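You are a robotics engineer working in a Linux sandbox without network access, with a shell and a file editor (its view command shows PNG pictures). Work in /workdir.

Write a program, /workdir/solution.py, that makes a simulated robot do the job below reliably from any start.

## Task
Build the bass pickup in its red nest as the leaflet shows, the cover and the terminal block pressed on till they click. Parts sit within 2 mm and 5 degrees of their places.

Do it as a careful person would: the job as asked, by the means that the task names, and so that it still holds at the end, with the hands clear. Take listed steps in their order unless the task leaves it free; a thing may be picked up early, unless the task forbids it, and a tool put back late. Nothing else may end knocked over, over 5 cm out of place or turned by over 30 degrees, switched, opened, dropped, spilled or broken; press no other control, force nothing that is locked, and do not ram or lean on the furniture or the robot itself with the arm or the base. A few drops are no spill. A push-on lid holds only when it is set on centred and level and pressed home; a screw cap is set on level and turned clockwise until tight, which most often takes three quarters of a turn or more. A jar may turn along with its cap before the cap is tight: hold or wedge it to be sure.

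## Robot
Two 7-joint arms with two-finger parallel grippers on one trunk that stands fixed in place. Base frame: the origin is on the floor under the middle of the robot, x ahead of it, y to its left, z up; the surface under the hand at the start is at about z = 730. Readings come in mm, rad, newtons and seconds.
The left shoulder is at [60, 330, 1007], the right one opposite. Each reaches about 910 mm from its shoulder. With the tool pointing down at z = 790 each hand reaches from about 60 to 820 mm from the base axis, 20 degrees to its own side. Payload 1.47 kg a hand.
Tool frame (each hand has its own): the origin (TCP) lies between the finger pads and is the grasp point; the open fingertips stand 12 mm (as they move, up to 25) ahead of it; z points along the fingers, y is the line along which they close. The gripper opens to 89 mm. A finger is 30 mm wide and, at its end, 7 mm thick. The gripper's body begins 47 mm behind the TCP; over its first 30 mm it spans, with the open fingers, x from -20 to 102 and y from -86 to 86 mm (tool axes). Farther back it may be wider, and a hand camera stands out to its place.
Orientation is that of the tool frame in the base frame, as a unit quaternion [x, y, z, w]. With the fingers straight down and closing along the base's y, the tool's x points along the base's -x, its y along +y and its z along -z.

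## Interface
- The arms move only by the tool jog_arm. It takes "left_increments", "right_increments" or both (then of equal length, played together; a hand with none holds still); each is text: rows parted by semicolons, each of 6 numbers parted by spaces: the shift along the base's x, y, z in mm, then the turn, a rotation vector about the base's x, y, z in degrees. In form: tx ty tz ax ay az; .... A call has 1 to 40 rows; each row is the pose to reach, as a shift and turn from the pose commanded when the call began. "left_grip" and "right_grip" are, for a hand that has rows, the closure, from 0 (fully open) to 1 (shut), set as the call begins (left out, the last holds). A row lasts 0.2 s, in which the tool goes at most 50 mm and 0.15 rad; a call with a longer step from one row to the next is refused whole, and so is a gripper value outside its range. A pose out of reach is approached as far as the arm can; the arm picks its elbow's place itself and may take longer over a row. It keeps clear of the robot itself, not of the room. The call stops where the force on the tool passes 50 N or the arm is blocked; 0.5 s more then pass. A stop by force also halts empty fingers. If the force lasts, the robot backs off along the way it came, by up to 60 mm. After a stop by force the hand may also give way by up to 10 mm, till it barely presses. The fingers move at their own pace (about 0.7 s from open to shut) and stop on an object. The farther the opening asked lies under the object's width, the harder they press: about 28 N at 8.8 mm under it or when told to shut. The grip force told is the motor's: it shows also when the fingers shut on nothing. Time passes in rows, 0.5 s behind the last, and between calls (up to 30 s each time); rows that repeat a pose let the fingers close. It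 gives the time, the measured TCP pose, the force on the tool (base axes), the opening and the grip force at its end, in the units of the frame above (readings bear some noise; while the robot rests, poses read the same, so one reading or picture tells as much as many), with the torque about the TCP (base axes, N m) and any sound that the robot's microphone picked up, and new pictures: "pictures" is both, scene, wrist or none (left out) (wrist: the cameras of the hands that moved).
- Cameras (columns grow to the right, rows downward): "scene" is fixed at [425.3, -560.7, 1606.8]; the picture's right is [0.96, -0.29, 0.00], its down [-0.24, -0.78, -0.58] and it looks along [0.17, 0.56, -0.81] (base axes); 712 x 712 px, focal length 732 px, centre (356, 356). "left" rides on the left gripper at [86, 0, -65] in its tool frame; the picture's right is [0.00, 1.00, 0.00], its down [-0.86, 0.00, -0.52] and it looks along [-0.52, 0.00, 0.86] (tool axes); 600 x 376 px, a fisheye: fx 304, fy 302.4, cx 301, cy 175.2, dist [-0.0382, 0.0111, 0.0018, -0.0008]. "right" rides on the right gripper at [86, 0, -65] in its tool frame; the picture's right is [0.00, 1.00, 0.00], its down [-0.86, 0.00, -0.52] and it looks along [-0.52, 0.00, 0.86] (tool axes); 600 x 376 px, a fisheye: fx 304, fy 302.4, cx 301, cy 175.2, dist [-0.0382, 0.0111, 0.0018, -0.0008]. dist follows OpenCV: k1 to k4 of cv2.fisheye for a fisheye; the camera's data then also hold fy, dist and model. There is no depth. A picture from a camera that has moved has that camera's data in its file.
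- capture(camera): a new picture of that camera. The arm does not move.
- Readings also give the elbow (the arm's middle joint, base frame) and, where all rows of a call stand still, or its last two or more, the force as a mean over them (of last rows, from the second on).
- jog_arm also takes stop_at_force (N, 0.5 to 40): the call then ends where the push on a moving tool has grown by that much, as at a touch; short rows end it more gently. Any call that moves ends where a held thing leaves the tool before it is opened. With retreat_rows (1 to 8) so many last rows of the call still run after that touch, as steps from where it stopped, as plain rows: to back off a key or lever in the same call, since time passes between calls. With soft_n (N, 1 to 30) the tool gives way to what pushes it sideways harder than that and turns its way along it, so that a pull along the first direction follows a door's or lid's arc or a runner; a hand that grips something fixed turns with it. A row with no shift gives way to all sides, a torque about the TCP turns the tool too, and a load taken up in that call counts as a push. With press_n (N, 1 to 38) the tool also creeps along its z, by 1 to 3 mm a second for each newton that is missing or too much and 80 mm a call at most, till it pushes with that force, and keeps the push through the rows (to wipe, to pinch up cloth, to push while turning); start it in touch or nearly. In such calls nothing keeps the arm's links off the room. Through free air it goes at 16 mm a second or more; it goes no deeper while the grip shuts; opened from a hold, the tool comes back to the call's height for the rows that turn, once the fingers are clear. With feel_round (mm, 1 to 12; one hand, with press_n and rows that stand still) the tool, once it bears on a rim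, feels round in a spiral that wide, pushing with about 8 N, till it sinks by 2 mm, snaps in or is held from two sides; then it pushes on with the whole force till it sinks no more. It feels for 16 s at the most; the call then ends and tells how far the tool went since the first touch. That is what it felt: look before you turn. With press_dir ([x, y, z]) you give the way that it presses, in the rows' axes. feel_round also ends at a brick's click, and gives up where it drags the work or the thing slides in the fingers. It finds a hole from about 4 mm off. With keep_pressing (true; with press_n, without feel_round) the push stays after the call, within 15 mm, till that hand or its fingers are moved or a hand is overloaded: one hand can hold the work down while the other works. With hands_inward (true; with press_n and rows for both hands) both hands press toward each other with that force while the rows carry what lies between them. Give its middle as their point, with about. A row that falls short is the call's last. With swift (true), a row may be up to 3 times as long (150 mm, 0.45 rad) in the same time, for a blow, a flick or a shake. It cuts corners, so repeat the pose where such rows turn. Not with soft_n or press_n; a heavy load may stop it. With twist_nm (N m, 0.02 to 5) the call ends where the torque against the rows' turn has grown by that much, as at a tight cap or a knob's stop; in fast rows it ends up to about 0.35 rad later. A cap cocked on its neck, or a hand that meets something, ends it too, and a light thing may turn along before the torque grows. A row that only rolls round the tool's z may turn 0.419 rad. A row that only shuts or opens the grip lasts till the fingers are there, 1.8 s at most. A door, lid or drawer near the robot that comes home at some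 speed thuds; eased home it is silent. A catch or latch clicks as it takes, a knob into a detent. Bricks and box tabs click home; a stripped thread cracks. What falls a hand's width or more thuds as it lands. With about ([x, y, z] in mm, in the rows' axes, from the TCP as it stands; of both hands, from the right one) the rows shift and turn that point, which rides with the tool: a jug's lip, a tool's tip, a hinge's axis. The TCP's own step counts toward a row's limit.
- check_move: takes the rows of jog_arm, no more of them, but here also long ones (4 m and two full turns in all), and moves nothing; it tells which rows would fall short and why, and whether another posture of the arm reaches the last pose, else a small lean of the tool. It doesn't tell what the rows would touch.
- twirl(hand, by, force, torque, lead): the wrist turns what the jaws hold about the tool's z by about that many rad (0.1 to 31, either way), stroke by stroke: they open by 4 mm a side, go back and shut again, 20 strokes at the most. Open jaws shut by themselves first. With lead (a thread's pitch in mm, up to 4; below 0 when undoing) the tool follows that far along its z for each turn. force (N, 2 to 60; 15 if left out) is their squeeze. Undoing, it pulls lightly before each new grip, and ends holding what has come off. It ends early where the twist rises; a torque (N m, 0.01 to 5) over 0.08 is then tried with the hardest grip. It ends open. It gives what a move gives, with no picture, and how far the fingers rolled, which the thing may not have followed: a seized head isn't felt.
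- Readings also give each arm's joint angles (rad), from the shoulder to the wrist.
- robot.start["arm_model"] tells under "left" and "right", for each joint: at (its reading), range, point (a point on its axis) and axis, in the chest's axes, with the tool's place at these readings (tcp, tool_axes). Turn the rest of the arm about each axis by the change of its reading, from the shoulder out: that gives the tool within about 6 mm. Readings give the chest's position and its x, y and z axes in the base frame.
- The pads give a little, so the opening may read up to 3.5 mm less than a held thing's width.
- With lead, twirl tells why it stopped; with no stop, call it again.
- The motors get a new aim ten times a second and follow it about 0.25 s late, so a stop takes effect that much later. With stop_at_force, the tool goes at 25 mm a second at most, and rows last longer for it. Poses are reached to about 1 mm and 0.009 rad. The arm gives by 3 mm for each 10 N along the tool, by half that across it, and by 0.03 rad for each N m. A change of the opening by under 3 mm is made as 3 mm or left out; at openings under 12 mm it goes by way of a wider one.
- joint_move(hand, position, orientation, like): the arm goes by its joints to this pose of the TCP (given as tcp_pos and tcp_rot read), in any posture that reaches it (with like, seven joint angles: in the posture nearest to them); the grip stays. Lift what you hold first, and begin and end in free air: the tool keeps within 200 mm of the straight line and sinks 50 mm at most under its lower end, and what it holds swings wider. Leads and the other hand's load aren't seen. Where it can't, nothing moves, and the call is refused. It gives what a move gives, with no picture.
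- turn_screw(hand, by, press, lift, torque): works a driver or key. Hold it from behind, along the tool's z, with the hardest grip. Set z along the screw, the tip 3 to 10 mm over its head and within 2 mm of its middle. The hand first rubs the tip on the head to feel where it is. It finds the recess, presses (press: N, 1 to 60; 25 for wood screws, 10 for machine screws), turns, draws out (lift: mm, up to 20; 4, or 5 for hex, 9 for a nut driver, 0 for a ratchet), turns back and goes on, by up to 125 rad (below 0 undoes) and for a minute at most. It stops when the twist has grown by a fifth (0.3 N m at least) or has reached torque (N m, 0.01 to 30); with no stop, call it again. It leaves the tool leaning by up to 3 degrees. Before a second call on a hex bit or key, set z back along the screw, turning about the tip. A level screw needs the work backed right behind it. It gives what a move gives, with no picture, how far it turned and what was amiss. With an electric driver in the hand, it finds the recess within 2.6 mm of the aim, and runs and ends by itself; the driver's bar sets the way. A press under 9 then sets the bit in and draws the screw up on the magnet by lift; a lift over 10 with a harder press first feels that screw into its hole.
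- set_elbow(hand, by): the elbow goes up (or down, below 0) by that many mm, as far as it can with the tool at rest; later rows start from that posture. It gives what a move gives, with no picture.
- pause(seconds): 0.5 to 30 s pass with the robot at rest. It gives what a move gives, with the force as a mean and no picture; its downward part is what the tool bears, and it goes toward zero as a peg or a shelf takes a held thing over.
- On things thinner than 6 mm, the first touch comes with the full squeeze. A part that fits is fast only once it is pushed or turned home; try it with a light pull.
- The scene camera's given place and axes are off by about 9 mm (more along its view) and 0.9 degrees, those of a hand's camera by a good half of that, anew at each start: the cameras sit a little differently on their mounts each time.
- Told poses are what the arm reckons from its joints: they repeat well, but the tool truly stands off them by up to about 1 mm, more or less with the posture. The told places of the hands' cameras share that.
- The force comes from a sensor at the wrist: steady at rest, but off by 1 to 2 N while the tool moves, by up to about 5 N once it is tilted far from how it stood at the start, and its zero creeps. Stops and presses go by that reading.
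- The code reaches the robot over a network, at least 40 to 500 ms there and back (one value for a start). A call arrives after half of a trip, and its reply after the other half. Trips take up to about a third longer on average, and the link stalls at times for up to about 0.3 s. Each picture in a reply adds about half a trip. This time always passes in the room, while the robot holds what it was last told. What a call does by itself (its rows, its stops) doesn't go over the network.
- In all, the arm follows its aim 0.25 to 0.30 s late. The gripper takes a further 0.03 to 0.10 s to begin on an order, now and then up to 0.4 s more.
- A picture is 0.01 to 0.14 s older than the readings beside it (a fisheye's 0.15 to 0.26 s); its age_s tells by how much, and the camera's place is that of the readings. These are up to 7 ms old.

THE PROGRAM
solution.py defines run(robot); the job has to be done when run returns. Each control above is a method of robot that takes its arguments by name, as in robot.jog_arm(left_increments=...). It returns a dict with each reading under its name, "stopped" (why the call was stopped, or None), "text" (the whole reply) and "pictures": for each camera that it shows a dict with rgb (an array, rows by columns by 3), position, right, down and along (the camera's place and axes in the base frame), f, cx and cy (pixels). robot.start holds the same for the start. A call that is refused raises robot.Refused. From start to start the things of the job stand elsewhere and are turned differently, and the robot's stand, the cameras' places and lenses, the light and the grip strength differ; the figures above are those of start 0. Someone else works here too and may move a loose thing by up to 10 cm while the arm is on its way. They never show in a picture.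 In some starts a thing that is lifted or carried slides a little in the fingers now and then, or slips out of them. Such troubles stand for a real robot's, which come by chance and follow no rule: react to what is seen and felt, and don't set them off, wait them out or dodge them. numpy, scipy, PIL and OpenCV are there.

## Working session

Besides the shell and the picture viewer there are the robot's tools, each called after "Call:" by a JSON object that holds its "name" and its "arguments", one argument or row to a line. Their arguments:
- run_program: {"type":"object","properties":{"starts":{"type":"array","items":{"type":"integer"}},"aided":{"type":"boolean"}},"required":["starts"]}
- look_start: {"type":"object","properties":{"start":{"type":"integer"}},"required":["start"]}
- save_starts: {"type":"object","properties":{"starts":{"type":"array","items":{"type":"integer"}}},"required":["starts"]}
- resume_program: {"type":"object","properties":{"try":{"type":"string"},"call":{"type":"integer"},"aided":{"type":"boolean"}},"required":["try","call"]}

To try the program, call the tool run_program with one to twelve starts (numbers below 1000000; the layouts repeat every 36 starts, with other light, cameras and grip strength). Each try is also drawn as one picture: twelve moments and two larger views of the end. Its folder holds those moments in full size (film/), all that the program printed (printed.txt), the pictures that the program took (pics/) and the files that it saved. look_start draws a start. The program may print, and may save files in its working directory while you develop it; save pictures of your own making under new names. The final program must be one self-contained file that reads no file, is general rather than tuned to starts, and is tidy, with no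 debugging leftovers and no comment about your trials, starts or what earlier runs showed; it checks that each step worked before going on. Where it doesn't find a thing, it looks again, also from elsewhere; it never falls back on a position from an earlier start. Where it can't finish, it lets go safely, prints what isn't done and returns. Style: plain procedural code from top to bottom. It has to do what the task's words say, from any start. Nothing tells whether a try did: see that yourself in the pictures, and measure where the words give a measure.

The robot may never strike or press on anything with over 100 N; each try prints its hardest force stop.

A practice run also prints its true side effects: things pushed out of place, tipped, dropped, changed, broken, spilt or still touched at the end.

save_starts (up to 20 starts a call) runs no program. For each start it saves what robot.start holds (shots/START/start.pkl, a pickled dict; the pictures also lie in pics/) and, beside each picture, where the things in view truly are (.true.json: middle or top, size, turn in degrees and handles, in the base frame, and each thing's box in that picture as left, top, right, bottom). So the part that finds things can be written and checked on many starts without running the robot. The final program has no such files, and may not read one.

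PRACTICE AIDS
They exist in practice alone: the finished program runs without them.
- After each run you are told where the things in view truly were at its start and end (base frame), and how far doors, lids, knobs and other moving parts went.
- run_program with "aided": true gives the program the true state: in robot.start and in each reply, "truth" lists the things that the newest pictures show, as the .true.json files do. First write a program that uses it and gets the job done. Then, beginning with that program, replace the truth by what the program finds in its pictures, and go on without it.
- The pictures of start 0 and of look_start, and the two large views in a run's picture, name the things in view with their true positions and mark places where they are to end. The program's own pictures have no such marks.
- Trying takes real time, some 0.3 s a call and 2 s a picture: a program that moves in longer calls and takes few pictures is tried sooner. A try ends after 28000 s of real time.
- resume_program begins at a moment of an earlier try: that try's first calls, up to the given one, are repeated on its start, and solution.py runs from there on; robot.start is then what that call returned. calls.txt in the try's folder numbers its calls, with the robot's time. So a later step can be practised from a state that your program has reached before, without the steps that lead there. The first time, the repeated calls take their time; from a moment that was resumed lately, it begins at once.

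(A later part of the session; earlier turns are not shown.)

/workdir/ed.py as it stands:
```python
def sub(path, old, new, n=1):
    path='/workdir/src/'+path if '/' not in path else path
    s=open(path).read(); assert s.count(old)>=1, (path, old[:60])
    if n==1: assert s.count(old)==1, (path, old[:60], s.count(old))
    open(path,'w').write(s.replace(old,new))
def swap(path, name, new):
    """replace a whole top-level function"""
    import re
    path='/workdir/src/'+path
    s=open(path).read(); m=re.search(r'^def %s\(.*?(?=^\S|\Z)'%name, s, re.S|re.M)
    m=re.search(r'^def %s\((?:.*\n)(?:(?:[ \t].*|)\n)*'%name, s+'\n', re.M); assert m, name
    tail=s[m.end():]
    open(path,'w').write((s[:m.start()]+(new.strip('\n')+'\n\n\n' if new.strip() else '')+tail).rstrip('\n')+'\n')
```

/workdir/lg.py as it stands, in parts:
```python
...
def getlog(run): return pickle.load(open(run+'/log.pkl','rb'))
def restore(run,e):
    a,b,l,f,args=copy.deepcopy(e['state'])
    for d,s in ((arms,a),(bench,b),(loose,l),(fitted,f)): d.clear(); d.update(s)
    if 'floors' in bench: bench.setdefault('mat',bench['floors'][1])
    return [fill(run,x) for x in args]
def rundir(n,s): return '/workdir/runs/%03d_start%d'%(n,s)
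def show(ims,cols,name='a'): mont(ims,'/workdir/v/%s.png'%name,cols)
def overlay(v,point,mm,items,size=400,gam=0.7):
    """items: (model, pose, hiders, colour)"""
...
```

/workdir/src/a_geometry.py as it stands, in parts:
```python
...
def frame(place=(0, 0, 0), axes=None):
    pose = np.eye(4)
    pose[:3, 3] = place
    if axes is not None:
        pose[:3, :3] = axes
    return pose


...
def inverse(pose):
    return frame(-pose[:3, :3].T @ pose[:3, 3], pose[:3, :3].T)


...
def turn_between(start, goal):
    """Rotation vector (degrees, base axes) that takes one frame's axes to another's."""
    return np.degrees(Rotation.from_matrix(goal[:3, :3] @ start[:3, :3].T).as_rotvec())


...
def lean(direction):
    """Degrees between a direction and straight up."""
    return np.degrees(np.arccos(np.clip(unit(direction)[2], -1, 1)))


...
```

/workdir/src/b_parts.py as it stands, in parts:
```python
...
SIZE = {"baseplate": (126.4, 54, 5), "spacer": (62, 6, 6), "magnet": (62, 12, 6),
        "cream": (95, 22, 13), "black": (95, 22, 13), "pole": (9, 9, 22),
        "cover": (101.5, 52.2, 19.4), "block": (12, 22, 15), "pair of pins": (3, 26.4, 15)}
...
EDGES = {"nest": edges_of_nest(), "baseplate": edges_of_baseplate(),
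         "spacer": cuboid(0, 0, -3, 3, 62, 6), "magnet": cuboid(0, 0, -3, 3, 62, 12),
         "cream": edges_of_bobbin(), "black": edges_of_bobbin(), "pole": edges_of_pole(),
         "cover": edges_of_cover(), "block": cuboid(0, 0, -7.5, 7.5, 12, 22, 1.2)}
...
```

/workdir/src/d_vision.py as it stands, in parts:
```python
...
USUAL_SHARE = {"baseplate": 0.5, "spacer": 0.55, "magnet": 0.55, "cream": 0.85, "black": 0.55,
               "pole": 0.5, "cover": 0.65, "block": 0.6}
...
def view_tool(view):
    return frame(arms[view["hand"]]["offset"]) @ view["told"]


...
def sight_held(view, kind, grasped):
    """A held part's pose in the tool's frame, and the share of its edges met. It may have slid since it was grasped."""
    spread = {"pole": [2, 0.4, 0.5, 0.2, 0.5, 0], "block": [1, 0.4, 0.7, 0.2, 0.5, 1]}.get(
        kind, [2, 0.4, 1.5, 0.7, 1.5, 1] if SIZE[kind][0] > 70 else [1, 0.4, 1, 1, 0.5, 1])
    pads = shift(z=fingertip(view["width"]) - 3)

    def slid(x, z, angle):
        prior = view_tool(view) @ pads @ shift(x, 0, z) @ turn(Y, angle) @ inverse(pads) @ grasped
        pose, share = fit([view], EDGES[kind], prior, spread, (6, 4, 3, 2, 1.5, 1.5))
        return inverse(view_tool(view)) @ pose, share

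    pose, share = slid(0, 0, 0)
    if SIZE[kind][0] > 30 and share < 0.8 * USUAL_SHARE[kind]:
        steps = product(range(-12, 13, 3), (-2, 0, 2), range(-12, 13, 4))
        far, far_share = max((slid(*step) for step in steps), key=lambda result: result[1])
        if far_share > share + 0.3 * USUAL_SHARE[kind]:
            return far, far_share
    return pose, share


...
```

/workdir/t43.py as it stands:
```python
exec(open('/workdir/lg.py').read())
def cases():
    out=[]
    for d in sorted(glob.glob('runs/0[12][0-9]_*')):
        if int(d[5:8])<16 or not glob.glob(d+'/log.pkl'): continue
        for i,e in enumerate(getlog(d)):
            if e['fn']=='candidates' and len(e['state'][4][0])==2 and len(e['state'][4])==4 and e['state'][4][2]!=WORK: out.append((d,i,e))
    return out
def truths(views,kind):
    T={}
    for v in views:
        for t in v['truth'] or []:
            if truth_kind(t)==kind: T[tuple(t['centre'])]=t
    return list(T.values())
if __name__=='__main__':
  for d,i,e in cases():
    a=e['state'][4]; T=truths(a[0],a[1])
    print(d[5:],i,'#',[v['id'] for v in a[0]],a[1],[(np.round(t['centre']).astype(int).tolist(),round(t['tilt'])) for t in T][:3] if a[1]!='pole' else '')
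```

```bash
cd /workdir && cat src/f_work.py; cat dbg.py drops.py dp1.py
```

```text
# ---------------------------------------------------------------- looking about

def look_at(point, distance, sights=(Z,), hands=HANDS, yaw=None):
    """A view of a point, or None if no camera can be brought to it."""
    hand, pose = viewpoint(hands, np.asarray(point, float), distance, sights, yaw)
    return travel(hand, pose, FULL_OPEN, look=True)["view"] if hand else None


def survey_bench():
    """Look over the whole bench, calibrate both hand cameras on the nest, and find the parts."""
    views = []
    for x, height in ((620, 1045), (560, 1090)):
        views += [travel(hand, survey_pose(hand, x, y, height), FULL_OPEN, look=True)["view"]
                  for hand, ys in (("left", (270, 130, -10)), ("right", (-290, -140, 10))) for y in ys]
        for hand in HANDS:
            arms[hand]["tint"] = mat_tint([view for view in views if view["hand"] == hand])
        rough = rough_nest(views)
        if rough is not None:
            break
    else:
        return False
    bench["nest"] = rough
    map_bench(views)
    nests = {}
    for hand in HANDS:
        views += filter(None, [look_at(rough[:3, 3], 200, hands=[hand], yaw=yaw) for yaw in (160 * SIDE[hand], 0)])
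        nests[hand] = calibrate(hand, [view for view in views if view["hand"] == hand], rough)
    bench["nest"] = frame(np.mean([nest[:3, 3] for nest, _ in nests.values()], 0),
                          max(nests.values(), key=lambda result: result[1])[0][:3, :3])
    for hand in HANDS:
        arms[hand]["offset"] = bench["nest"][:3, 3] - nests[hand][0][:3, 3]
    map_bench(views)
    map_parts(views)
    return True


def search_bench():
    """Find the loose parts anew, from lower down and from other places than at first."""
    places = [(x, y * side, TABLE) for side in (1, -1) for x, y in ((520, 0), (520, 200), (560, 400), (780, 330), (740, 110))]
    map_parts([view for view in (look_at(place, 250) for place in places) if view])


def search_near(kind, place):
    """Look for a part that has fallen or been moved near a place. Returns whether it was found.

    Whatever resembles it from above is then measured from both its flanks."""
    tried = []
    for sight in (Z, Z + 0.5 * Y, Z - 0.5 * Y):
        view = look_at((*place[:2], TABLE + MAT_HEIGHT), 260, [sight])
        found = candidates([view], kind, around(frame(place), 190), 9 if kind == "pole" else 4, on_nest=True) if view else []
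        found = [pose for score, pose in found if score > 0.3 and is_new(kind, pose)
                 and all(np.linalg.norm((pose - other)[:2, 3]) > 14 for other in tried)]
        for rough in found[:2]:
            flanks = [look_at(rough[:3, 3], 165, [Z + side * 0.65 * rough[:3, 1]]) for side in (1, -1)]
            merit, pose = judge([view, *filter(None, flanks)], kind, rough, fallen=True)
            if merit > 0.5 and is_new(kind, pose):
                loose[kind].insert(0, pose)
                return True
            tried.append(rough)
    return False


def forget(kind, pose):
    loose[kind] = others(kind, pose)


def update(view, kind, pose):
    """Bring a loose part up to date with a view. Returns its new pose, or None if it had to be sought."""
    seen = examine(view, kind, pose) if view else None
    forget(kind, pose)
    if seen is None or np.linalg.norm((seen - pose)[:3, 3]) > 12:
        if not search_near(kind, (pose if seen is None else seen)[:3, 3]) and seen is not None:
            loose[kind].insert(0, seen)
        return None
    loose[kind].insert(0, seen)
    map_poles([view], around(seen, 90), 0.72)
    return seen


def lookout(move):
    """A pose short of a grasp from which the hand's camera sees the part, or None."""
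    tilt = np.degrees(np.arcsin(move["take"][2, 0]))
    for part in (1, 0.5, 0):
        pose = move["take"] @ shift(z=20) @ turn(Y, part * (np.clip(tilt, 0, 35) - tilt)) @ shift(z=-65)
        if strain(move["hand"], pose) < np.inf and lift_needed(pose[None], hand_boxes(12, look_opening(move)), obstacles())[0] < -5:
            return pose
    return None


def look_opening(move):
    return min(move["opening"] + 35, FULL_OPEN)


def reach_for(name):
    """Bring a hand over a loose part. Returns the pose and the move that a fresh look bears out.

    The pose is None if no such part is found, the move if no hand can grasp it."""
    kind = kind_of(name)
    for look in range(6):
        if not loose[kind]:
            break
        planned = ((pose, plan(name, pose)) for pose in loose[kind])
        pose, move = next((pair for pair in planned if pair[1]), (loose[kind][0], None))
        if kind == "block" and roll_of(pose) % 180:
            pose = update(look_at(pose[:3, 3], 135, [Z + s * 0.85 * pose[:3, 2] for s in (1, -1)]), kind, pose)
            if pose is None:
                continue
            move = plan(name, pose)
        stand = lookout(move) if move else None
        view = (look_at(pose[:3, 3], 165) if stand is None
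                else travel(move["hand"], stand, look_opening(move), look=True)["view"])
        seen = update(view, kind, pose)
        if seen is not None and np.linalg.norm((seen - pose)[:3, 3]) < 4:
            fresh = plan(name, seen)
            if (look > 1 or stand is None or fresh["hand"] == view["hand"]) if fresh else move is None:
                return seen, fresh
    return None, None


# ---------------------------------------------------------------- handling

def lower(hand, goal, force, slow=4.0, up=Z):
    """Go down to a goal, slowly at the end, and stop at a touch."""
    start, near = aim(hand), raised(goal, slow, up)
    if (start - near)[:3, 3] @ up > 1:
        frames = between(start, near, 5) + between(near, goal, 1.2)
    else:
        frames = between(start, goal, 1.2)
    return jog(hand, frames + [goal], stop_at_force=force)


def rise(hand, height, opening=None, look=False):
    """Go straight up, gently at first."""
    steps = [step for step in (1.5, 4, 9, 18, 32) if step < height] + [height]
    return jog(hand, [raised(aim(hand), step) for step in steps], opening, look)


def set_opening(hand, opening):
    return jog(hand, [aim(hand)], opening)


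def is_held(move):
    return -4.5 < arms[move["hand"]]["width"] - move["width"] < 3


def take(kind, pose, move):
    """Grasp a part and lift it. Returns its pose in the tool's frame, or None if it isn't held."""
    hand, goal, up = move["hand"], move["take"], move["up"]
    travel(hand, raised(goal, 22, up), move["opening"])
    set_opening(hand, move["opening"])
    touched = lower(hand, goal, 3, up=up)["stopped"]
    if np.linalg.norm((tool(hand) - goal)[:3, 3]) < 2 + may_fall_short(kind):
        if touched:
            rise(hand, max(fingertip(move["width"]) - fingertip(move["opening"]) - 0.8, 0.3))
        set_opening(hand, 0)
        if is_held(move):
            held = inverse(tool(hand)) @ goal @ inverse(move["grasp"])
            held[1, 3] = 0
            forget(kind, pose)
            rise(hand, 18)
            return held
        set_opening(hand, move["opening"])
    session["failed"].append(goal)
    rise(hand, 32)
    return None


def drag(kind, pose):
    """Slide a part that can't be grasped into the clear, with the fingertips on its top. Returns where it may be now."""
    planned = plan_drag(kind, pose)
    if planned is None:
        return pose[:3, 3]
    hand, press, way = planned
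    travel(hand, raised(press, 25), 0)
    lower(hand, raised(press, -4), 2, 12)
    jog(hand, between(aim(hand), frame(way) @ aim(hand), 2.1), press_n=4, press_dir=[0, 0, -1])
    rise(hand, 32)
    session["failed"].append(press)
    return pose[:3, 3] + way


def bring(kind, move, held, goal, height):
    """Carry a held part to that height over a goal. Returns a view there, or None if the part was lost."""
    reply = travel(move["hand"], raised(goal @ inverse(held), height), load=moved(held, SOLIDS[kind], 2), look=True)
    return reply["view"] if is_held(move) else None


def let_go(move, opening):
    set_opening(move["hand"], opening)
    rise(move["hand"], 20)


def set_down(kind, move, held, goal):
    """Stand a held part on the bench for another grasp. Returns whether it got there."""
    hand = move["hand"]
    view = bring(kind, move, held, goal, 22)
    if view is None:
        return False
    held, _ = sight_held(view, kind, held)
    jog(hand, between(aim(hand), raised(goal @ inverse(held), 12), 10))
    lower(hand, raised(goal @ inverse(held), -4), 2.5, 8)
    pose, roll = tool(hand) @ held, roll_of(goal)
    if abs(goal[2, 1]) > 0.6:
        set_opening(hand, snug_opening(move["width"]))
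        jog(hand, between(aim(hand), aim(hand) @ shift(z=-20), 4))
    let_go(move, move["width"] + 12)
    rise(hand, 25)
    level = goal[2, 3] - half_height(kind, goal) + half_height(kind, turn(Y, roll))
    loose[kind].insert(0, shift(*pose[:2, 3], level) @ turn(Z, heading(pose[:3, 1]) - 90) @ turn(Y, roll))
    return True


def line_up(name, move, grasped, view):
    """Bring a held part exactly over its seat, just clear of what guides it.

    Returns the tool frame that would seat it, or None if it was lost."""
    kind, hand = kind_of(name), move["hand"]
    for look in range(4):
        held, _ = sight_held(view, kind, grasped)
        part = view_tool(view) @ held
        seats = sight_seat(view, name, moved(part, SOLIDS[kind], 0.7)) @ spins_of(kind)
        seat = max(seats, key=lambda pose: np.sum(pose[:3, :3] * part[:3, :3]))
        errors = carry(part, corners_of(kind)) - carry(raised(seat, ENTRY[kind] + 3), corners_of(kind))
        done = look == 3 or np.linalg.norm(errors, axis=1).max() < 2
        over = raised(seat @ inverse(held), ENTRY[kind] + 3)
        view = jog(hand, between(aim(hand), over, 4), look=not done)["view"]
        if not is_held(move):
            return None
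        if done:
            return seat @ inverse(held)


def feel_in(name, move, goal):
    """Lower a part that is lined up, and feel for its seat if it meets a rim. Returns whether it went in."""
    kind, hand = kind_of(name), move["hand"]
    clicks = session["clicks"]

    def is_in():
        error = (tool(hand) - goal)[:3, 3]
        deep = error[2] < move["drop"] + SURELY_IN.get(kind, 1.2) and np.hypot(*error[:2]) < 4.5
        return (deep and is_held(move)) or session["clicks"] > clicks

    lower(hand, raised(goal, move["drop"] - 1.5), 3, ENTRY[kind] + 6)
    for width in (3, 5):
        if not is_held(move) or (is_in() and (kind in SURELY_IN or width > 3)):
            break
        jog(hand, [aim(hand)] * 2, press_n=FEEL_FORCE.get(kind, 4), feel_round=width, press_dir=[0, 0, -1])
    return is_in()


def insert(name, move, held, origin):
    """Put a held part in its seat, or else back on the mat. Returns "in", "back" or "lost"."""
    kind, hand = kind_of(name), move["hand"]
    view = bring(kind, move, held, move["goal"], ENTRY[kind] + 10)
    for _ in range(2):
        goal = line_up(name, move, held, view) if view else None
        if goal is None:
            return "lost"
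        if feel_in(name, move, goal):
            let_go(move, snug_opening(move["width"]))
            return "in"
        if not is_held(move):
            return "lost"
        view = rise(hand, goal[2, 3] + ENTRY[kind] + 6 - aim(hand)[2, 3], look=True)["view"]
    return "back" if set_down(kind, move, held, plan_aside(name, move, held, origin)) else "lost"


def press_home(name):
    """Press on a part with the fingertips till it clicks. Returns whether it did."""
    kind, clicks = kind_of(name), session["clicks"]
    opening, spins = (37, (0, 180)) if kind == "cover" else (0, (90, 270))
    top = seat_of(name) @ shift(z=SIZE[kind][2] / 2)
    poses = np.array([top @ turn(Z, spin) @ turn(Y, tilt) @ DOWN @ shift(15 * np.sign(tilt), 0, -fingertip(opening))
                      for tilt in (0, 10, 20) for spin in spins])
    blocked = lift_needed(raised(poses, 1), hand_boxes(opening, opening), obstacles()) > 0
    costs = np.array([take_cost(hand, poses) + 50 * blocked + np.repeat([0, 3, 6], 2) for hand in HANDS])
    h, p = np.unravel_index(costs.argmin(), costs.shape)
    hand, goal = HANDS[h], poses[p]
    view = travel(hand, raised(goal, 18), opening, look=True)["view"]
    goal = sight_seat(view, name, moved(seat_of(name), SOLIDS[kind], 1.0)) @ inverse(seat_of(name)) @ goal
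    jog(hand, between(aim(hand), raised(goal, 12), 4))
    lower(hand, raised(goal, -1), 3, 8)
    for force in (22, 37):
        if session["clicks"] == clicks:
            jog(hand, [aim(hand)] * 8, press_n=force, press_dir=[0, 0, -1])
    rise(hand, 20)
    return session["clicks"] > clicks


def is_seated(kind, offset, share):
    """Whether a sighting shows a part in its seat. One that should have clicked gets less room."""
    errors = carry(offset, corners_of(kind)) - corners_of(kind)
    return (share > 0.5 * USUAL_SHARE[kind] and np.abs(errors[:, :2]).max() < 1.8
            and errors[:, 2].max() < (1.2 if kind in CLICKING else 2.0 + 0.01 * SIZE[kind][0]))


def check(name):
    """Look at a part that has been let go. Note it as fitted if it sits in its seat, else as loose."""
    kind, seat = kind_of(name), seat_of(name)
    view = rise(session["hand"], 18, FULL_OPEN, look=True)["view"]
    sightings = [sight_fitted(view, name)]
    if not is_seated(kind, *sightings[0]):
        other_side = 2 * Z - unit((camera(view) - seat)[:3, 3] * (1, 1, 0))
        view = look_at(seat[:3, 3], 135, [other_side], [session["hand"]])
        sightings += [sight_fitted(view, name)] if view else []
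    if is_seated(kind, *sightings[-1]):
        offset = sightings[-1][0]
        fitted[name] = (SEATS[name] @ shift(*np.clip(offset[:2, 3], -0.8, 0.8))
                        @ turn(Z, np.clip(heading(offset[:3, 0]), -1, 1)))
        return True
    offset, share = max(sightings, key=lambda sighting: sighting[1])
    if share > 0.6 * USUAL_SHARE[kind]:
        loose[kind].insert(0, seat @ offset)
    else:
        search_near(kind, seat[:3, 3])
    return False


def install(name):
    """Fit one part. Returns whether it is in."""
    kind, searches, misses = kind_of(name), 0, 0
    for _ in range(10):
        pose, move = reach_for(name)
        if pose is None:
            searches += 1
            if searches > 2:
                return False
            if not search_near(kind, bench["nest"][:3, 3]):
                search_bench()
            continue
        if move is None or misses == 2:
            place, misses = drag(kind, pose), 0
            forget(kind, pose)
            search_near(kind, place)
            continue
        held, clicks = take(kind, pose, move), session["clicks"]
        if held is None:
            misses += 1
            forget(kind, pose)
            search_near(kind, pose[:3, 3])
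            continue
        if move["seat"]:
            outcome = insert(name, move, held, pose)
        else:
            outcome = "back" if set_down(kind, move, held, move["goal"]) else "lost"
        if outcome == "lost":
            place = tool(move["hand"])[:3, 3]
            set_opening(move["hand"], snug_opening(move["width"]))
            search_near(kind, place)
        elif outcome == "in":
            if kind in CLICKING and (session["clicks"] > clicks or press_home(name)):
                fitted[name] = SEATS[name]
                return True
            if check(name):
                return True
    return False


def stand_clear(hand):
    """Put down whatever a hand still holds, and take the hand away from the work."""
    if arms[hand]["squeeze"] > 8 and arms[hand]["width"] > 2:
        lower(hand, raised(aim(hand), TABLE - aim(hand)[2, 3]), 3)
        set_opening(hand, arms[hand]["width"] + 8)
        rise(hand, 32)
    park(hand)


def run(robot):
    try:
        get_ready(robot)
        if survey_bench():
            for name in SEATS:
                if not install(name):
                    break
    except (robot.Refused, RuntimeError) as trouble:
        print("Had to stop:", trouble)
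    if "hand" in session:
        stand_clear(session["hand"])
    missing = [name for name in SEATS if name not in fitted]
    print("Not done: " + ", ".join(missing) if missing else "The pickup is built.")


# ---- development logging
import pickle, copy, time as _time, traceback
np.set_printoptions(precision=2, suppress=True, linewidth=220)
LOG = []; ST = {'t': 0, 'n': 0, 'truth': None, 'call': 0, 'out': None, 'flags': []}
def _six(P): return np.r_[P[:3, 3], turn_between(frame(), P)]
def _p(*a):
    if ST['out'] is None: ST['out'] = open('log.txt', 'w')
    print('%6.1f c%d' % (ST['t'], ST['call']), *a, flush=True, file=ST['out'])
_note = note
def note(reply):
    V = _note(reply)
    for h in arms: arms[h]['force'] = np.array(reply[h + '_force'])
    ST['t'] = reply.get('time_s', 0)
    if reply is not session['robot'].start: ST['call'] += 1
    if reply.get('truth'): ST['truth'] = reply['truth']
    extra = {k[-28:]: reply[k] for k in reply if any(w in k for w in ('sound', 'heard', 'reach', 'micro', 'first touch'))}
    stop = str(reply.get('stopped') or '').split(': ', 1)[-1].split(';')[0].replace('the force on the tool changed by as much as was asked', '')
    if stop or extra:
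        h = session.get('hand'); _p('   !', stop[:110], str(extra)[:200] if extra else '', 'F', arms[h]['force'] if h else '', 'w', arms[h]['width'] if h else '')
    for v in V.values(): v['id'] = ST['call']; v['truth'] = reply.get('truth'); v['time'] = ST['t']
    ST['reply'] = reply
    if 'left_elbow' in reply and reply['left_elbow'][1] > ST.get('elbow', (0,))[0]: ST['elbow'] = (reply['left_elbow'][1], ST['call'])
    return V
def _slim(a):
    if isinstance(a, dict) and 'rgb' in a: return {k: a[k] for k in a if k not in ('rgb', 'light', 'colours')}
    if isinstance(a, (list, tuple)) and a and isinstance(a[0], dict): return [_slim(x) for x in a]
    return a
def _wrap(fn, show=None, keep=False):
    if fn not in globals(): return
    f = globals()[fn]
    def g(*a, **k):
        if keep: state = copy.deepcopy((arms, {k: v for k, v in bench.items() if k != 'bare'}, loose, fitted, [_slim(x) for x in a]))
        r = f(*a, **k)
        if keep: LOG.append({'fn': fn, 'state': state, 'result': r, 't': ST['t'], 'call': ST['call'], 'hand': session.get('hand')})
        if fn == 'map_parts': LOG[-1]['bare'] = bench['bare'].astype(np.uint8); LOG[-1]['loose'] = copy.deepcopy(loose); LOG[-1]['racks'] = copy.deepcopy(bench['racks'])
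        if show:
            try: s = show(r, *a, **({} if fn != 'judge' else k))
            except Exception as e: s = 'show failed %r' % e
            if s: _p(fn, s)
        return r
    globals()[fn] = g
def _tilt(P): return np.degrees(np.arcsin(P[2, 0]))
_wrap('calibrate', lambda r, h, *a: '%s %s %.2f %s' % (h, _six(r[0]), r[1], _six(inverse(MOUNT) @ arms[h]['mount'])))
_wrap('map_parts', lambda r, *a: ' '.join('%s:%s' % (k, ','.join(str(p[:3, 3].round().astype(int)) + ('L' if roll_of(p) else '') for p in v)) for k, v in loose.items()), True)
_wrap('examine', lambda r, v, k, g: '%s #%d ' % (k, v['id']) + ('NONE' if r is None else '%s d%s lean %.0f' % (r[:3, 3], (r - g)[:3, 3], lean(r[:3, 2]))), True)
_wrap('plan', lambda r, n, p: '' if r else '%s NONE at %s' % (n, _six(p)), True)
_wrap('take', lambda r, k, p, m: '%s %s tilt %.0f cost %.1f drop %.1f open %.0f seat %s w %.1f %s' % (k, m['hand'], _tilt(m['take']), m['cost'], m['drop'], m['opening'], m['seat'], arms[m['hand']]['width'], 'FAILED' if r is None else ''), True)
def _sh(r, v, k, held, *a):
    ST['part'] = view_tool(v) @ r[0]
    return '%s #%d %s %.2f' % (k, v['id'], _six(inverse(held) @ r[0]), r[1])
_wrap('sight_held', _sh, True)
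def _ss(r, v, n, hid):
    s = '   d%s' % _six(inverse(seat_of(n)) @ r)
    if ST.get('part') is not None:
        q = max(r @ spins_of(kind_of(n)), key=lambda p: np.sum(p[:3, :3] * ST['part'][:3, :3])); s += ' err %s' % _six(inverse(q) @ ST['part']); ST['part'] = None
    return s
_wrap('sight_seat', _ss, True)
_wrap('sight_fitted', lambda r, v, n: '%s #%d %s %.2f' % (n, v['id'], _six(r[0]), r[1]), True)
_wrap('lower', lambda r, h, g, *a: '%s left %s F %s' % ('touch' if r['stopped'] else 'free', (tool(h) - g)[:3, 3], arms[h]['force']))
_wrap('feel_in', lambda r, n, m, g: '%s %s %s drop %.1f' % (n, r, (tool(m['hand']) - g)[:3, 3], m['drop']))
_wrap('press_home', lambda r, n: '%s %s' % (n, r))
_wrap('insert', lambda r, n, *a: '' if r == 'in' else '%s %s' % (n, r))
_wrap('set_down', lambda r, k, *a: '%s %s' % (k, r))
_wrap('install', lambda r, n: '%s %s ==========' % (n, r))
_wrap('search_near', lambda r, k, *a: '%s %s %s' % (k, r, _six(loose[k][0]) if r else ''))
_wrap('check', lambda r, n: '' if r else n + ' NOT SEATED')
_wrap('judge', lambda r, v, k, *a, **kw: ('%s %s %.2f' % (k, _six(r[1]), r[0])) if kw.get('fallen') else '')
_wrap('candidates', None, True)
_wrap('plan_drag', lambda r, k, p: '%s at %s: %s' % (k, _six(p), r and (r[0], _six(r[1]), r[2])), True)
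_run = run
def run(robot):
    t0 = _time.process_time()
    try: _run(robot)
    except Exception:
        _p(traceback.format_exc()); print('CRASH', traceback.format_exc()[-80:])
    _p('cpu %.0f' % (_time.process_time() - t0), 'elbow', ST.get('elbow'), 'nest', bench['nest'][:3, 3] if 'nest' in bench else None)
    try:
        r = robot.capture(camera='scene'); LOG.append({'fn': 'end', 'truth': r.get('truth'), 'nest': bench.get('nest')})
    except Exception as e: _p('capture', e)
    pickle.dump(LOG, open('log.pkl', 'wb'))


# ---- development only: let parts fall on purpose to exercise the recovery
DROPS = {'todo': None}
_travel0, _install0 = travel, install
def install(name):
    if DROPS['todo'] is None:
        DROPS['rng'] = np.random.default_rng(int(abs(bench['nest'][:3, 3].sum()) * 1e4) % 100000)
    DROPS['todo'] = DROP_PLAN.get(name, 0)
    if name == STOP_AT: raise RuntimeError('test ends')
    return _install0(name)
def travel(hand, goal, opening=None, load=(), look=False):
    if not load or not DROPS['todo'] or np.linalg.norm(goal[:2, 3] - bench['nest'][:2, 3]) > 80:
        return _travel0(hand, goal, opening, load, look)
    DROPS['todo'] -= 1
    width = arms[hand]['width']
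    rows = safe_route(hand, goal, hand_boxes(width, width) + list(load))
    far = [np.linalg.norm(r[:2, 3] - goal[:2, 3]) for r in rows]
    at = DROPS['rng'].uniform(0, 120)
    k = max(1, next(i for i, d in enumerate(far) if d <= at))
    jog(hand, rows[:k])
    here = aim(hand); share = DROPS['rng'].uniform(0, 1)
    mid = frame(here[:3, 3] + share * (rows[k][:3, 3] - here[:3, 3]), here[:3, :3]) if k < len(rows) else here
    jog(hand, [mid] + between(mid, rows[min(k + 1, len(rows) - 1)], 30)[:3], width + 10)
    _p('DROP at %s' % tool(hand)[:3, 3])
    jog(hand, between(aim(hand), raised(aim(hand), 12), 6))
    reply = jog(hand, [aim(hand)] * 2, 0)
    reply['view'] = None
    return reply
DROP_PLAN = {'baseplate': 1, 'spacer 1': 1, 'spacer 2': 1, 'magnet': 1, 'cream bobbin': 1, 'black bobbin': 1}
STOP_AT = 'pole 1'
```

```bash
cd /workdir && cat lg.py t45.py && ls runs | tr '\n' ' ' && ls /tmp/*.pkl
```

```text
# replay helpers for logged runs
exec(open('/workdir/dv.py').read())
import json,copy
_idx={}
def pic_file(run,v):
    if run not in _idx:
        _idx[run]=[(f[:-5]+'.png',json.load(open(f))) for f in sorted(glob.glob(run+'/pics/*.json')) if 'true' not in f and 'scene' not in f]
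    p=(v['told']@MOUNT)[:3,3]
    c=[(np.linalg.norm(np.array(j['position'])-p),f) for f,j in _idx[run] if v['hand'] in f]
    return min(c)[1]
def fill(run,v):
    if isinstance(v,dict) and 'told' in v and 'fx' in v:
        v=dict(v); v['rgb']=cv2.imread(pic_file(run,v))[...,::-1].copy(); v['light']=(v['rgb'].astype(np.float32)/255)**2.2
        return v
    if isinstance(v,list) and v and isinstance(v[0],dict): return [fill(run,x) for x in v]
    return v
def getlog(run): return pickle.load(open(run+'/log.pkl','rb'))
def restore(run,e):
    a,b,l,f,args=copy.deepcopy(e['state'])
    for d,s in ((arms,a),(bench,b),(loose,l),(fitted,f)): d.clear(); d.update(s)
    if 'floors' in bench: bench.setdefault('mat',bench['floors'][1])
    return [fill(run,x) for x in args]
def rundir(n,s): return '/workdir/runs/%03d_start%d'%(n,s)
def show(ims,cols,name='a'): mont(ims,'/workdir/v/%s.png'%name,cols)
def overlay(v,point,mm,items,size=400,gam=0.7):
    """items: (model, pose, hiders, colour)"""
    C=camera(v); back=inverse(C); p=carry(back,point); uv=to_pixels(v,p); s=size/(2*mm*304/np.linalg.norm(p))
    im=crop(v,point,mm,size,gam,C)
    for model,pose,hid,col in items:
        P=back@pose
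        m=model if hid is None else visible_edges(v,model,P,moved(back@view_tool(v),finger_shadows(v['width']))+moved(back,hid))
        if not len(m): continue
        for q in (uv-to_pixels(v,edge_places(m,P)[0]))*s+size/2:
            if np.abs(q).max()<3000: cv2.circle(im,(int(q[0]*8),int(q[1]*8)),9,col,-1,cv2.LINE_AA,3)
    return im
exec(open('/workdir/t43.py').read().split("if __name__")[0])
ims=[]
for s,ids in ((216,(145,)),(217,(61,68)),(219,(75,105)),(222,(119,132,150))):
    run=rundir(18,s)
    for e in getlog(run):
        if e['fn']=='sight_held' and e['state'][4][0]['id'] in ids:
            v,k,g=restore(run,e); t0=time.time(); H,sh=sight_held(v,k,g); P=view_tool(v)@H
            t=min(truths([v],k),key=lambda t:np.linalg.norm(P[:3,3]-t['centre']))
            print(s,v['id'],'old',((view_tool(v)@e['result'][0])[:3,3]-t['centre']).round(1),'new',(P[:3,3]-t['centre']).round(1),'%.2f lean %.0f/%d'%(sh,lean(P[:3,2]),t['tilt']),'%.1fs'%(time.time()-t0))
            ims.append(overlay(v,P[:3,3],45,[(EDGES[k],P,[],(0,255,255))],400))
show(ims,4)
002_start1 004_start9 005_start10 006_start10 006_start46 007_start10 007_start46 007_start82 008_start17 008_start2 009_start104 009_start107 009_start39 009_start43 009_start47 009_start49 009_start57 009_start65 009_start70 009_start80 009_start87 009_start98 010_start110 010_start122 011_start122 012_start122 013_start144 013_start145 013_start146 013_start147 013_start148 013_start149 013_start150 013_start151 014_start148 015_start152 015_start153 015_start154 015_start155 015_start156 015_start157 015_start158 015_start159 015_start160 015_start161 015_start162 015_start163 016_start152 016_start153 016_start154 016_start155 016_start156 016_start157 016_start159 016_start160 016_start161 016_start162 017_start182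 017_start187 017_start201 017_start208 017_start212 018_start216 018_start217 018_start219 018_start220 018_start222 019_start146 019_start151 019_start222 /tmp/ex.pkl
/tmp/held.pkl
```

```bash
cd /workdir && cat t43.py t29.py summ.py; nproc; free -g | head -2
```

```text
exec(open('/workdir/lg.py').read())
def cases():
    out=[]
    for d in sorted(glob.glob('runs/0[12][0-9]_*')):
        if int(d[5:8])<16 or not glob.glob(d+'/log.pkl'): continue
        for i,e in enumerate(getlog(d)):
            if e['fn']=='candidates' and len(e['state'][4][0])==2 and len(e['state'][4])==4 and e['state'][4][2]!=WORK: out.append((d,i,e))
    return out
def truths(views,kind):
    T={}
    for v in views:
        for t in v['truth'] or []:
            if truth_kind(t)==kind: T[tuple(t['centre'])]=t
    return list(T.values())
if __name__=='__main__':
  for d,i,e in cases():
    a=e['state'][4]; T=truths(a[0],a[1])
    print(d[5:],i,'#',[v['id'] for v in a[0]],a[1],[(np.round(t['centre']).astype(int).tolist(),round(t['tilt'])) for t in T][:3] if a[1]!='pole' else '')
exec(open('/workdir/lg.py').read())
import sys
def tile(run,e,mm=50,size=330):
    args=restore(run,e); v=args[0]; fn=e['fn']
    if fn=='examine': k=args[1]; P=e['result'] if e['result'] is not None else args[2]
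    elif fn=='sight_held': k=args[1]; P=view_tool(v)@e['result'][0]
    elif fn=='sight_fitted': k=kind_of(args[1]); P=seat_of(args[1])@e['result'][0]
    im=overlay(v,P[:3,3],mm,[(EDGES[k],P,[],(0,255,255))],size)
    c=[t for t in v['truth'] or [] if truth_kind(t)==k]
    if c:
        t=min(c,key=lambda t:np.linalg.norm(np.array(t['centre'])-P[:3,3])); d=P[:3,3]-t['centre']
        cv2.putText(im,'%s #%d d%s tilt %d/%d'%(fn[-6:],v['id'],d.round().astype(int),lean(P[:3,2]),t['tilt']),(3,14),0,0.42,(255,255,255),1)
    return im
def tiles(run,ids,**kw):
    L=getlog(run); return [tile(run,e,**kw) for e in L if e['fn'] in('examine','sight_held','sight_fitted') and e['state'][4][0]['id'] in ids]
if __name__=='__main__':
    ims=[]
    for a in sys.argv[1:]:
        r,s,ids=a.split(':'); ims+=tiles(rundir(int(r),int(s)),list(map(int,ids.split(','))))
    show(ims,4)
# one line per part from the logs
import sys,re,glob
for d in sys.argv[1:]:
    print('==',d); line=''
    for l in open(d+'/log.txt'):
        t=l[:7].strip(); b=l[7:].strip(); b=b.split(' ',1)[1].strip() if ' ' in b else b
        f=lambda s:[float(x) for x in re.findall(r'-?\d+\.?\d*',s)]
        br=re.findall(r'\[([^\]]*)\]',b)
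        if b.startswith('take'):
            w=b.split(); line+=' T(%s t%s c%s%s%s)'%(w[2][0],w[4],w[6],'' if w[12]=='True' else ' stage',' FAIL' if 'FAILED' in b else '')
        elif b.startswith('examine'): line+=' xNONE' if 'NONE' in b else ' x' if max(map(abs,f(br[1])))<4 else ' xMOVED'
        elif b.startswith('sight_held'): v=f(br[0]); line+=' h%s'%b.split()[-1][1:]+('(%.1f,%.1f,%.1f)'%(v[0],v[2],v[4]) if max(abs(v[0]),abs(v[2]),abs(v[4]))>1.5 else '')
        elif b.startswith('lower'): line+=' v%s%.1f'%('T' if 'touch' in b else '',f(br[0])[2])
        elif b.startswith('!'):
            if 'first touch' in b: line+=' feel[%s]%s'%(br[0].replace(' ',''),'' if 'sank' in b else '?'+b[1:30].split('{')[0].strip())
            elif 'heard' not in b: line+=' !'+b[1:60].split(' F ')[0].strip()+'!'
            if 'heard' in b: line+=' HEARD-'+re.search(r"heard': '([^']*)",b).group(1)
        elif b.startswith('feel_in'): v=f(br[0]); line+=' %s(%.1f,%.1f,%.1f/%s)'%('in' if 'True' in b else 'NOTIN',*v,b.split()[-1])
        elif b.startswith('sight_fitted'): v=f(br[0]); line+=' fit(%.1f,%.1f,%.1f;%.1f,%.1f)%s'%(*v[:5],b.split()[-1][1:])
        elif b.startswith('install'): print(t.split('.')[0],b[8:-11].replace(' True','').replace(' bobbin',''),':',line); line=''
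        elif b.startswith('plan'): line+=' noplan' if not line.endswith('noplan') else ''
        elif b.split()[:1] and b.split()[0] in('search_near','set_down','press_home','insert','check','map_parts','plan_drag','DROP','note','put'): line+=' '+(b[:40] if b[0]!='m' else 'MAP')
        elif 'Error' in l or b.startswith('cpu'): print(l.strip()[:200])
2
               total        used        free      shared  buff/cache   available
Mem:               3           0           3           0           0           3
```

```bash
cd /workdir && cat > t46.py <<'EOF'
exec(open('/workdir/t43.py').read().split("if __name__")[0])
# real slides: first in-hand sighting of each grasp compared with truth
for d in sorted(glob.glob('runs/01[3-8]_*')):
    if not glob.glob(d+'/log.pkl'): continue
    L=getlog(d); last=None
    for e in L:
        if e['fn']=='take': last=e
        if e['fn']=='sight_held':
            a=e['state']; v,k,g=a[4][:3]
            if k in('pole',): continue
            H,sh=e['result']; six=np.r_[(inverse(g)@H)[:3,3],turn_between(frame(),inverse(g)@H)]
            T=truths([v],k)
            if not T: continue
            tl=frame(a[0][v['hand']]['offset'])@v['told']
            P=tl@g
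            t=min(T,key=lambda t:np.linalg.norm(P[:3,3]-t['centre']))
            dt=P[:3,:3].T@(np.array(t['centre'])-P[:3,3])
            if last is not None and (abs(dt[0])>2.6 or abs(six[0])>2 or abs(six[4])>2.5):
                print(d[5:],v['id'],k,'truth-prior',dt.round(1),'tilt %d/%d'%(t['tilt'],lean(P[:3,2])),'fit',six.round(1),'%.2f'%sh)
            last=None
EOF
python3 t46.py
```

```text
013_start151 37 baseplate truth-prior [-25.7   0.    8.2] tilt 1/0 fit [-0.3  0.  -0.7 -0.  -0.1  0.2] 0.22
016_start153 37 spacer truth-prior [-1.2  0.2  1.6] tilt 1/0 fit [ 1.3 -0.   0.3  0.  -4.5  0. ] 0.53
016_start153 93 cream truth-prior [3.3 0.4 1.1] tilt 1/0 fit [ 3.   0.7  0.6 -0.2 -0.5  2.3] 0.93
016_start153 277 block truth-prior [ 0.9 -0.1  2.4] tilt 1/0 fit [ 2.7 -0.  -0.4  0.  -0.1 -0.2] 0.85
016_start154 296 block truth-prior [ 0.9 -0.2  0.5] tilt 0/0 fit [ 1.4 -0.   0.9  0.  -5.1 -0.4] 0.69
016_start156 106 black truth-prior [ 2.6 -0.2 -0.6] tilt 2/0 fit [ 1.1 -0.1 -0.1 -0.1 -0.3  0.5] 0.44
016_start157 67 spacer truth-prior [ 0.1 -0.5  1.6] tilt 4/0 fit [-0.2 -0.   0.8 -0.  -5.1  0. ] 0.56
016_start157 300 block truth-prior [-0.2  0.2  0.7] tilt 0/0 fit [ 0.2 -0.  -0.2  0.   4.5 -0.1] 0.61
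016_start160 37 spacer truth-prior [-0.4  0.1  0.9] tilt 4/0 fit [ 1.5  0.   0.2 -0.  -4.6 -0. ] 0.50
016_start160 65 spacer truth-prior [ 0.3 -0.7  0.1] tilt 7/0 fit [ 0.5  0.1  0.8 -0.  -5.  -0.3] 0.44
016_start160 82 magnet truth-prior [ 1.7 -0.8  0.9] tilt 0/0 fit [-3.   0.  -1.1 -0.   0.1  0. ] 0.49
016_start161 59 spacer truth-prior [0.8 0.9 1.2] tilt 3/0 fit [-1.4 -0.   0.2  0.   4.7 -0.1] 0.55
016_start161 88 cream truth-prior [ 2.6 -1.4  1.8] tilt 1/0 fit [ 2.3 -0.3  0.6  0.  -1.2 -0.5] 0.93
016_start161 256 block truth-prior [-0.3 -3.2 -0.3] tilt 87/89 fit [ 3.7 -1.2 -0.  -0.  -0.   0.5] 0.61
016_start161 283 block truth-prior [-0.3 -0.8  0.7] tilt 1/0 fit [ 0.2 -0.  -0.1  0.  -5.1 -0.1] 0.53
018_start216 173 magnet truth-prior [ 2.8 -0.1  5. ] tilt 1/0 fit [-0.5  0.   0.6  0.1 -0.1  0.1] 0.62
018_start217 61 spacer truth-prior [10.2 -0.  -3.1] tilt 90/0 fit [-0.   0.1  0.1 -0.   0.  -0.3] 0.16
018_start219 75 spacer truth-prior [-12.2   0.   11.7] tilt 22/0 fit [ 1.1 -0.2  0.8  0.1  0.1  0.6] 0.40
```

```bash
cd /workdir && python3 - <<'EOF'
from ed import *
sub('src/d_vision.py','if SIZE[kind][0] > 30 and share < 0.8 * USUAL_SHARE[kind]:','if SIZE[kind][0] > 70 and share < 0.8 * USUAL_SHARE[kind]:')
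EOF
cat dv.py | head -40; cat > t47.py <<'EOF'
exec(open('/workdir/t43.py').read().split("if __name__")[0])
ims=[]
for r,s,ids in ((16,153,(37,)),(16,157,(67,)),(16,160,(37,65,82)),(16,161,(59,))):
    run=rundir(r,s)
    for e in getlog(run):
        if e['fn']=='sight_held' and e['state'][4][0]['id'] in ids:
            v,k,g=restore(run,e)[:3]; H,sh=sight_held(v,k,g); P=view_tool(v)@H
            t=min(truths([v],k),key=lambda t:np.linalg.norm(P[:3,3]-t['centre']))
            print(s,v['id'],'new',(P[:3,3]-t['centre']).round(1),'%.2f lean %.0f/%d'%(sh,lean(P[:3,2]),t['tilt']),v['width'],np.degrees(np.arcsin(v['told'][2,0])).round())
            ims.append(overlay(v,P[:3,3],36,[(EDGES[k][::1],P,[],(0,255,255)),(EDGES[k][(np.abs(EDGES[k][:,0])>30.9)&(EDGES[k][:,2]>2.9)],P,None,(255,0,255))],500))
show(ims,3)
EOF
python3 t47.py
```

```text
exec(open('/workdir/lib.py').read())
import pickle,glob,time
from mont import mont
RUNS=sorted(glob.glob('/workdir/runs/00[89]_*'))
def load(run):
    D=pickle.load(open(run+'/data.pkl','rb'))
    for v in D: v['light']=(v['rgb'].astype(np.float32)/255)**2.2
    return D
def crop(v,point,mm,size=200,gam=0.8,cam=None):
    C=v['told']@MOUNT if cam is None else cam; p=carry(inverse(C),point); uv=to_pixels(v,p); s=size/(2*mm*304/np.linalg.norm(p))
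    M=np.array([[-1/s,0,uv[0]+size/2/s],[0,-1/s,uv[1]+size/2/s]])
    im=cv2.warpAffine(v['rgb'],M,(size,size),flags=cv2.INTER_CUBIC|cv2.WARP_INVERSE_MAP)
    return ((im/255)**gam*255).astype(np.uint8)[...,::-1].copy()
def setup(D,verbose=True):
    for h in HANDS: arms[h]={'biases':[],'offset':np.zeros(3),'mount':MOUNT,'tint':mat_tint([v for v in D if v['hand']==h and v['tag']=='survey'])}
    N={}; S={}
    n0=rough_nest([v for v in D if v['tag']=='survey'])
    for h in HANDS:
        V=[v for v in D if v['hand']==h and v['tag'] in('survey','nest')]
        N[h],S[h]=calibrate(h,V,n0)
    bench.clear(); loose.clear(); fitted.clear()
    bench['nest']=N['right'].copy(); bench['nest'][:3,3]=(N['right'][:3,3]+N['left'][:3,3])/2
    for h in HANDS: arms[h]['offset']=bench['nest'][:3,3]-N[h][:3,3]
    V=[v for v in D if v['tag'] in('survey','nest')]
    map_bench(V)
    if verbose:
        m=lambda h:np.r_[(inverse(MOUNT)@arms[h]['mount'])[:3,3],turn_between(frame(),inverse(MOUNT)@arms[h]['mount'])]
        print('nest',bench['nest'][:3,3],'%.2f %.2f'%(heading(N['right'][:3,0]),heading(N['left'][:3,0])),'off',arms['left']['offset'],'share %.2f %.2f'%(S['right'],S['left']),m('right'),m('left'))
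    return V
def drawfit(view,model,pose,size=300,hiders=(),pad=10,gam=0.7):
    back=inverse(camera(view)); P=back@pose
    m=visible_edges(view,model,P,moved(back@view_tool(view),finger_shadows(view['width']))+moved(back,hiders))
    if not len(m): return np.zeros((size,size,3),np.uint8)
    uv=to_pixels(view,edge_places(m,P)[0]); lo=uv.min(0)-pad; hi=uv.max(0)+pad; sc=size/(hi-lo).max()
    M=np.array([[-1/sc,0,hi[0]],[0,-1/sc,hi[1]]])
    im=cv2.warpAffine(view['rgb'],M,tuple(((hi-lo)*sc).astype(int)),flags=cv2.INTER_CUBIC|cv2.WARP_INVERSE_MAP)
    im=((im/255)**gam*255).astype(np.uint8)[...,::-1].copy()
    for q in (hi-uv)*sc: cv2.circle(im,(int(q[0]*8),int(q[1]*8)),6,(0,255,255),-1,cv2.LINE_AA,3)
    return im

153 37 new [ 1.1 -0.2 -1.7] 0.49 lean 0/1 5.6 0.0
157 67 new [-0.4  0.  -1.6] 0.51 lean 0/4 5.7 26.0
160 37 new [ 0.5  0.  -1. ] 0.46 lean 0/4 5.6 0.0
160 65 new [-0.7 -0.2 -0.1] 0.37 lean 0/7 5.6 26.0
160 82 new [-0.8 -1.7 -0.9] 0.46 lean 0/0 12.0 14.0
161 59 new [-0.8  0.9 -1.4] 0.49 lean 0/3 5.6 -0.0
```

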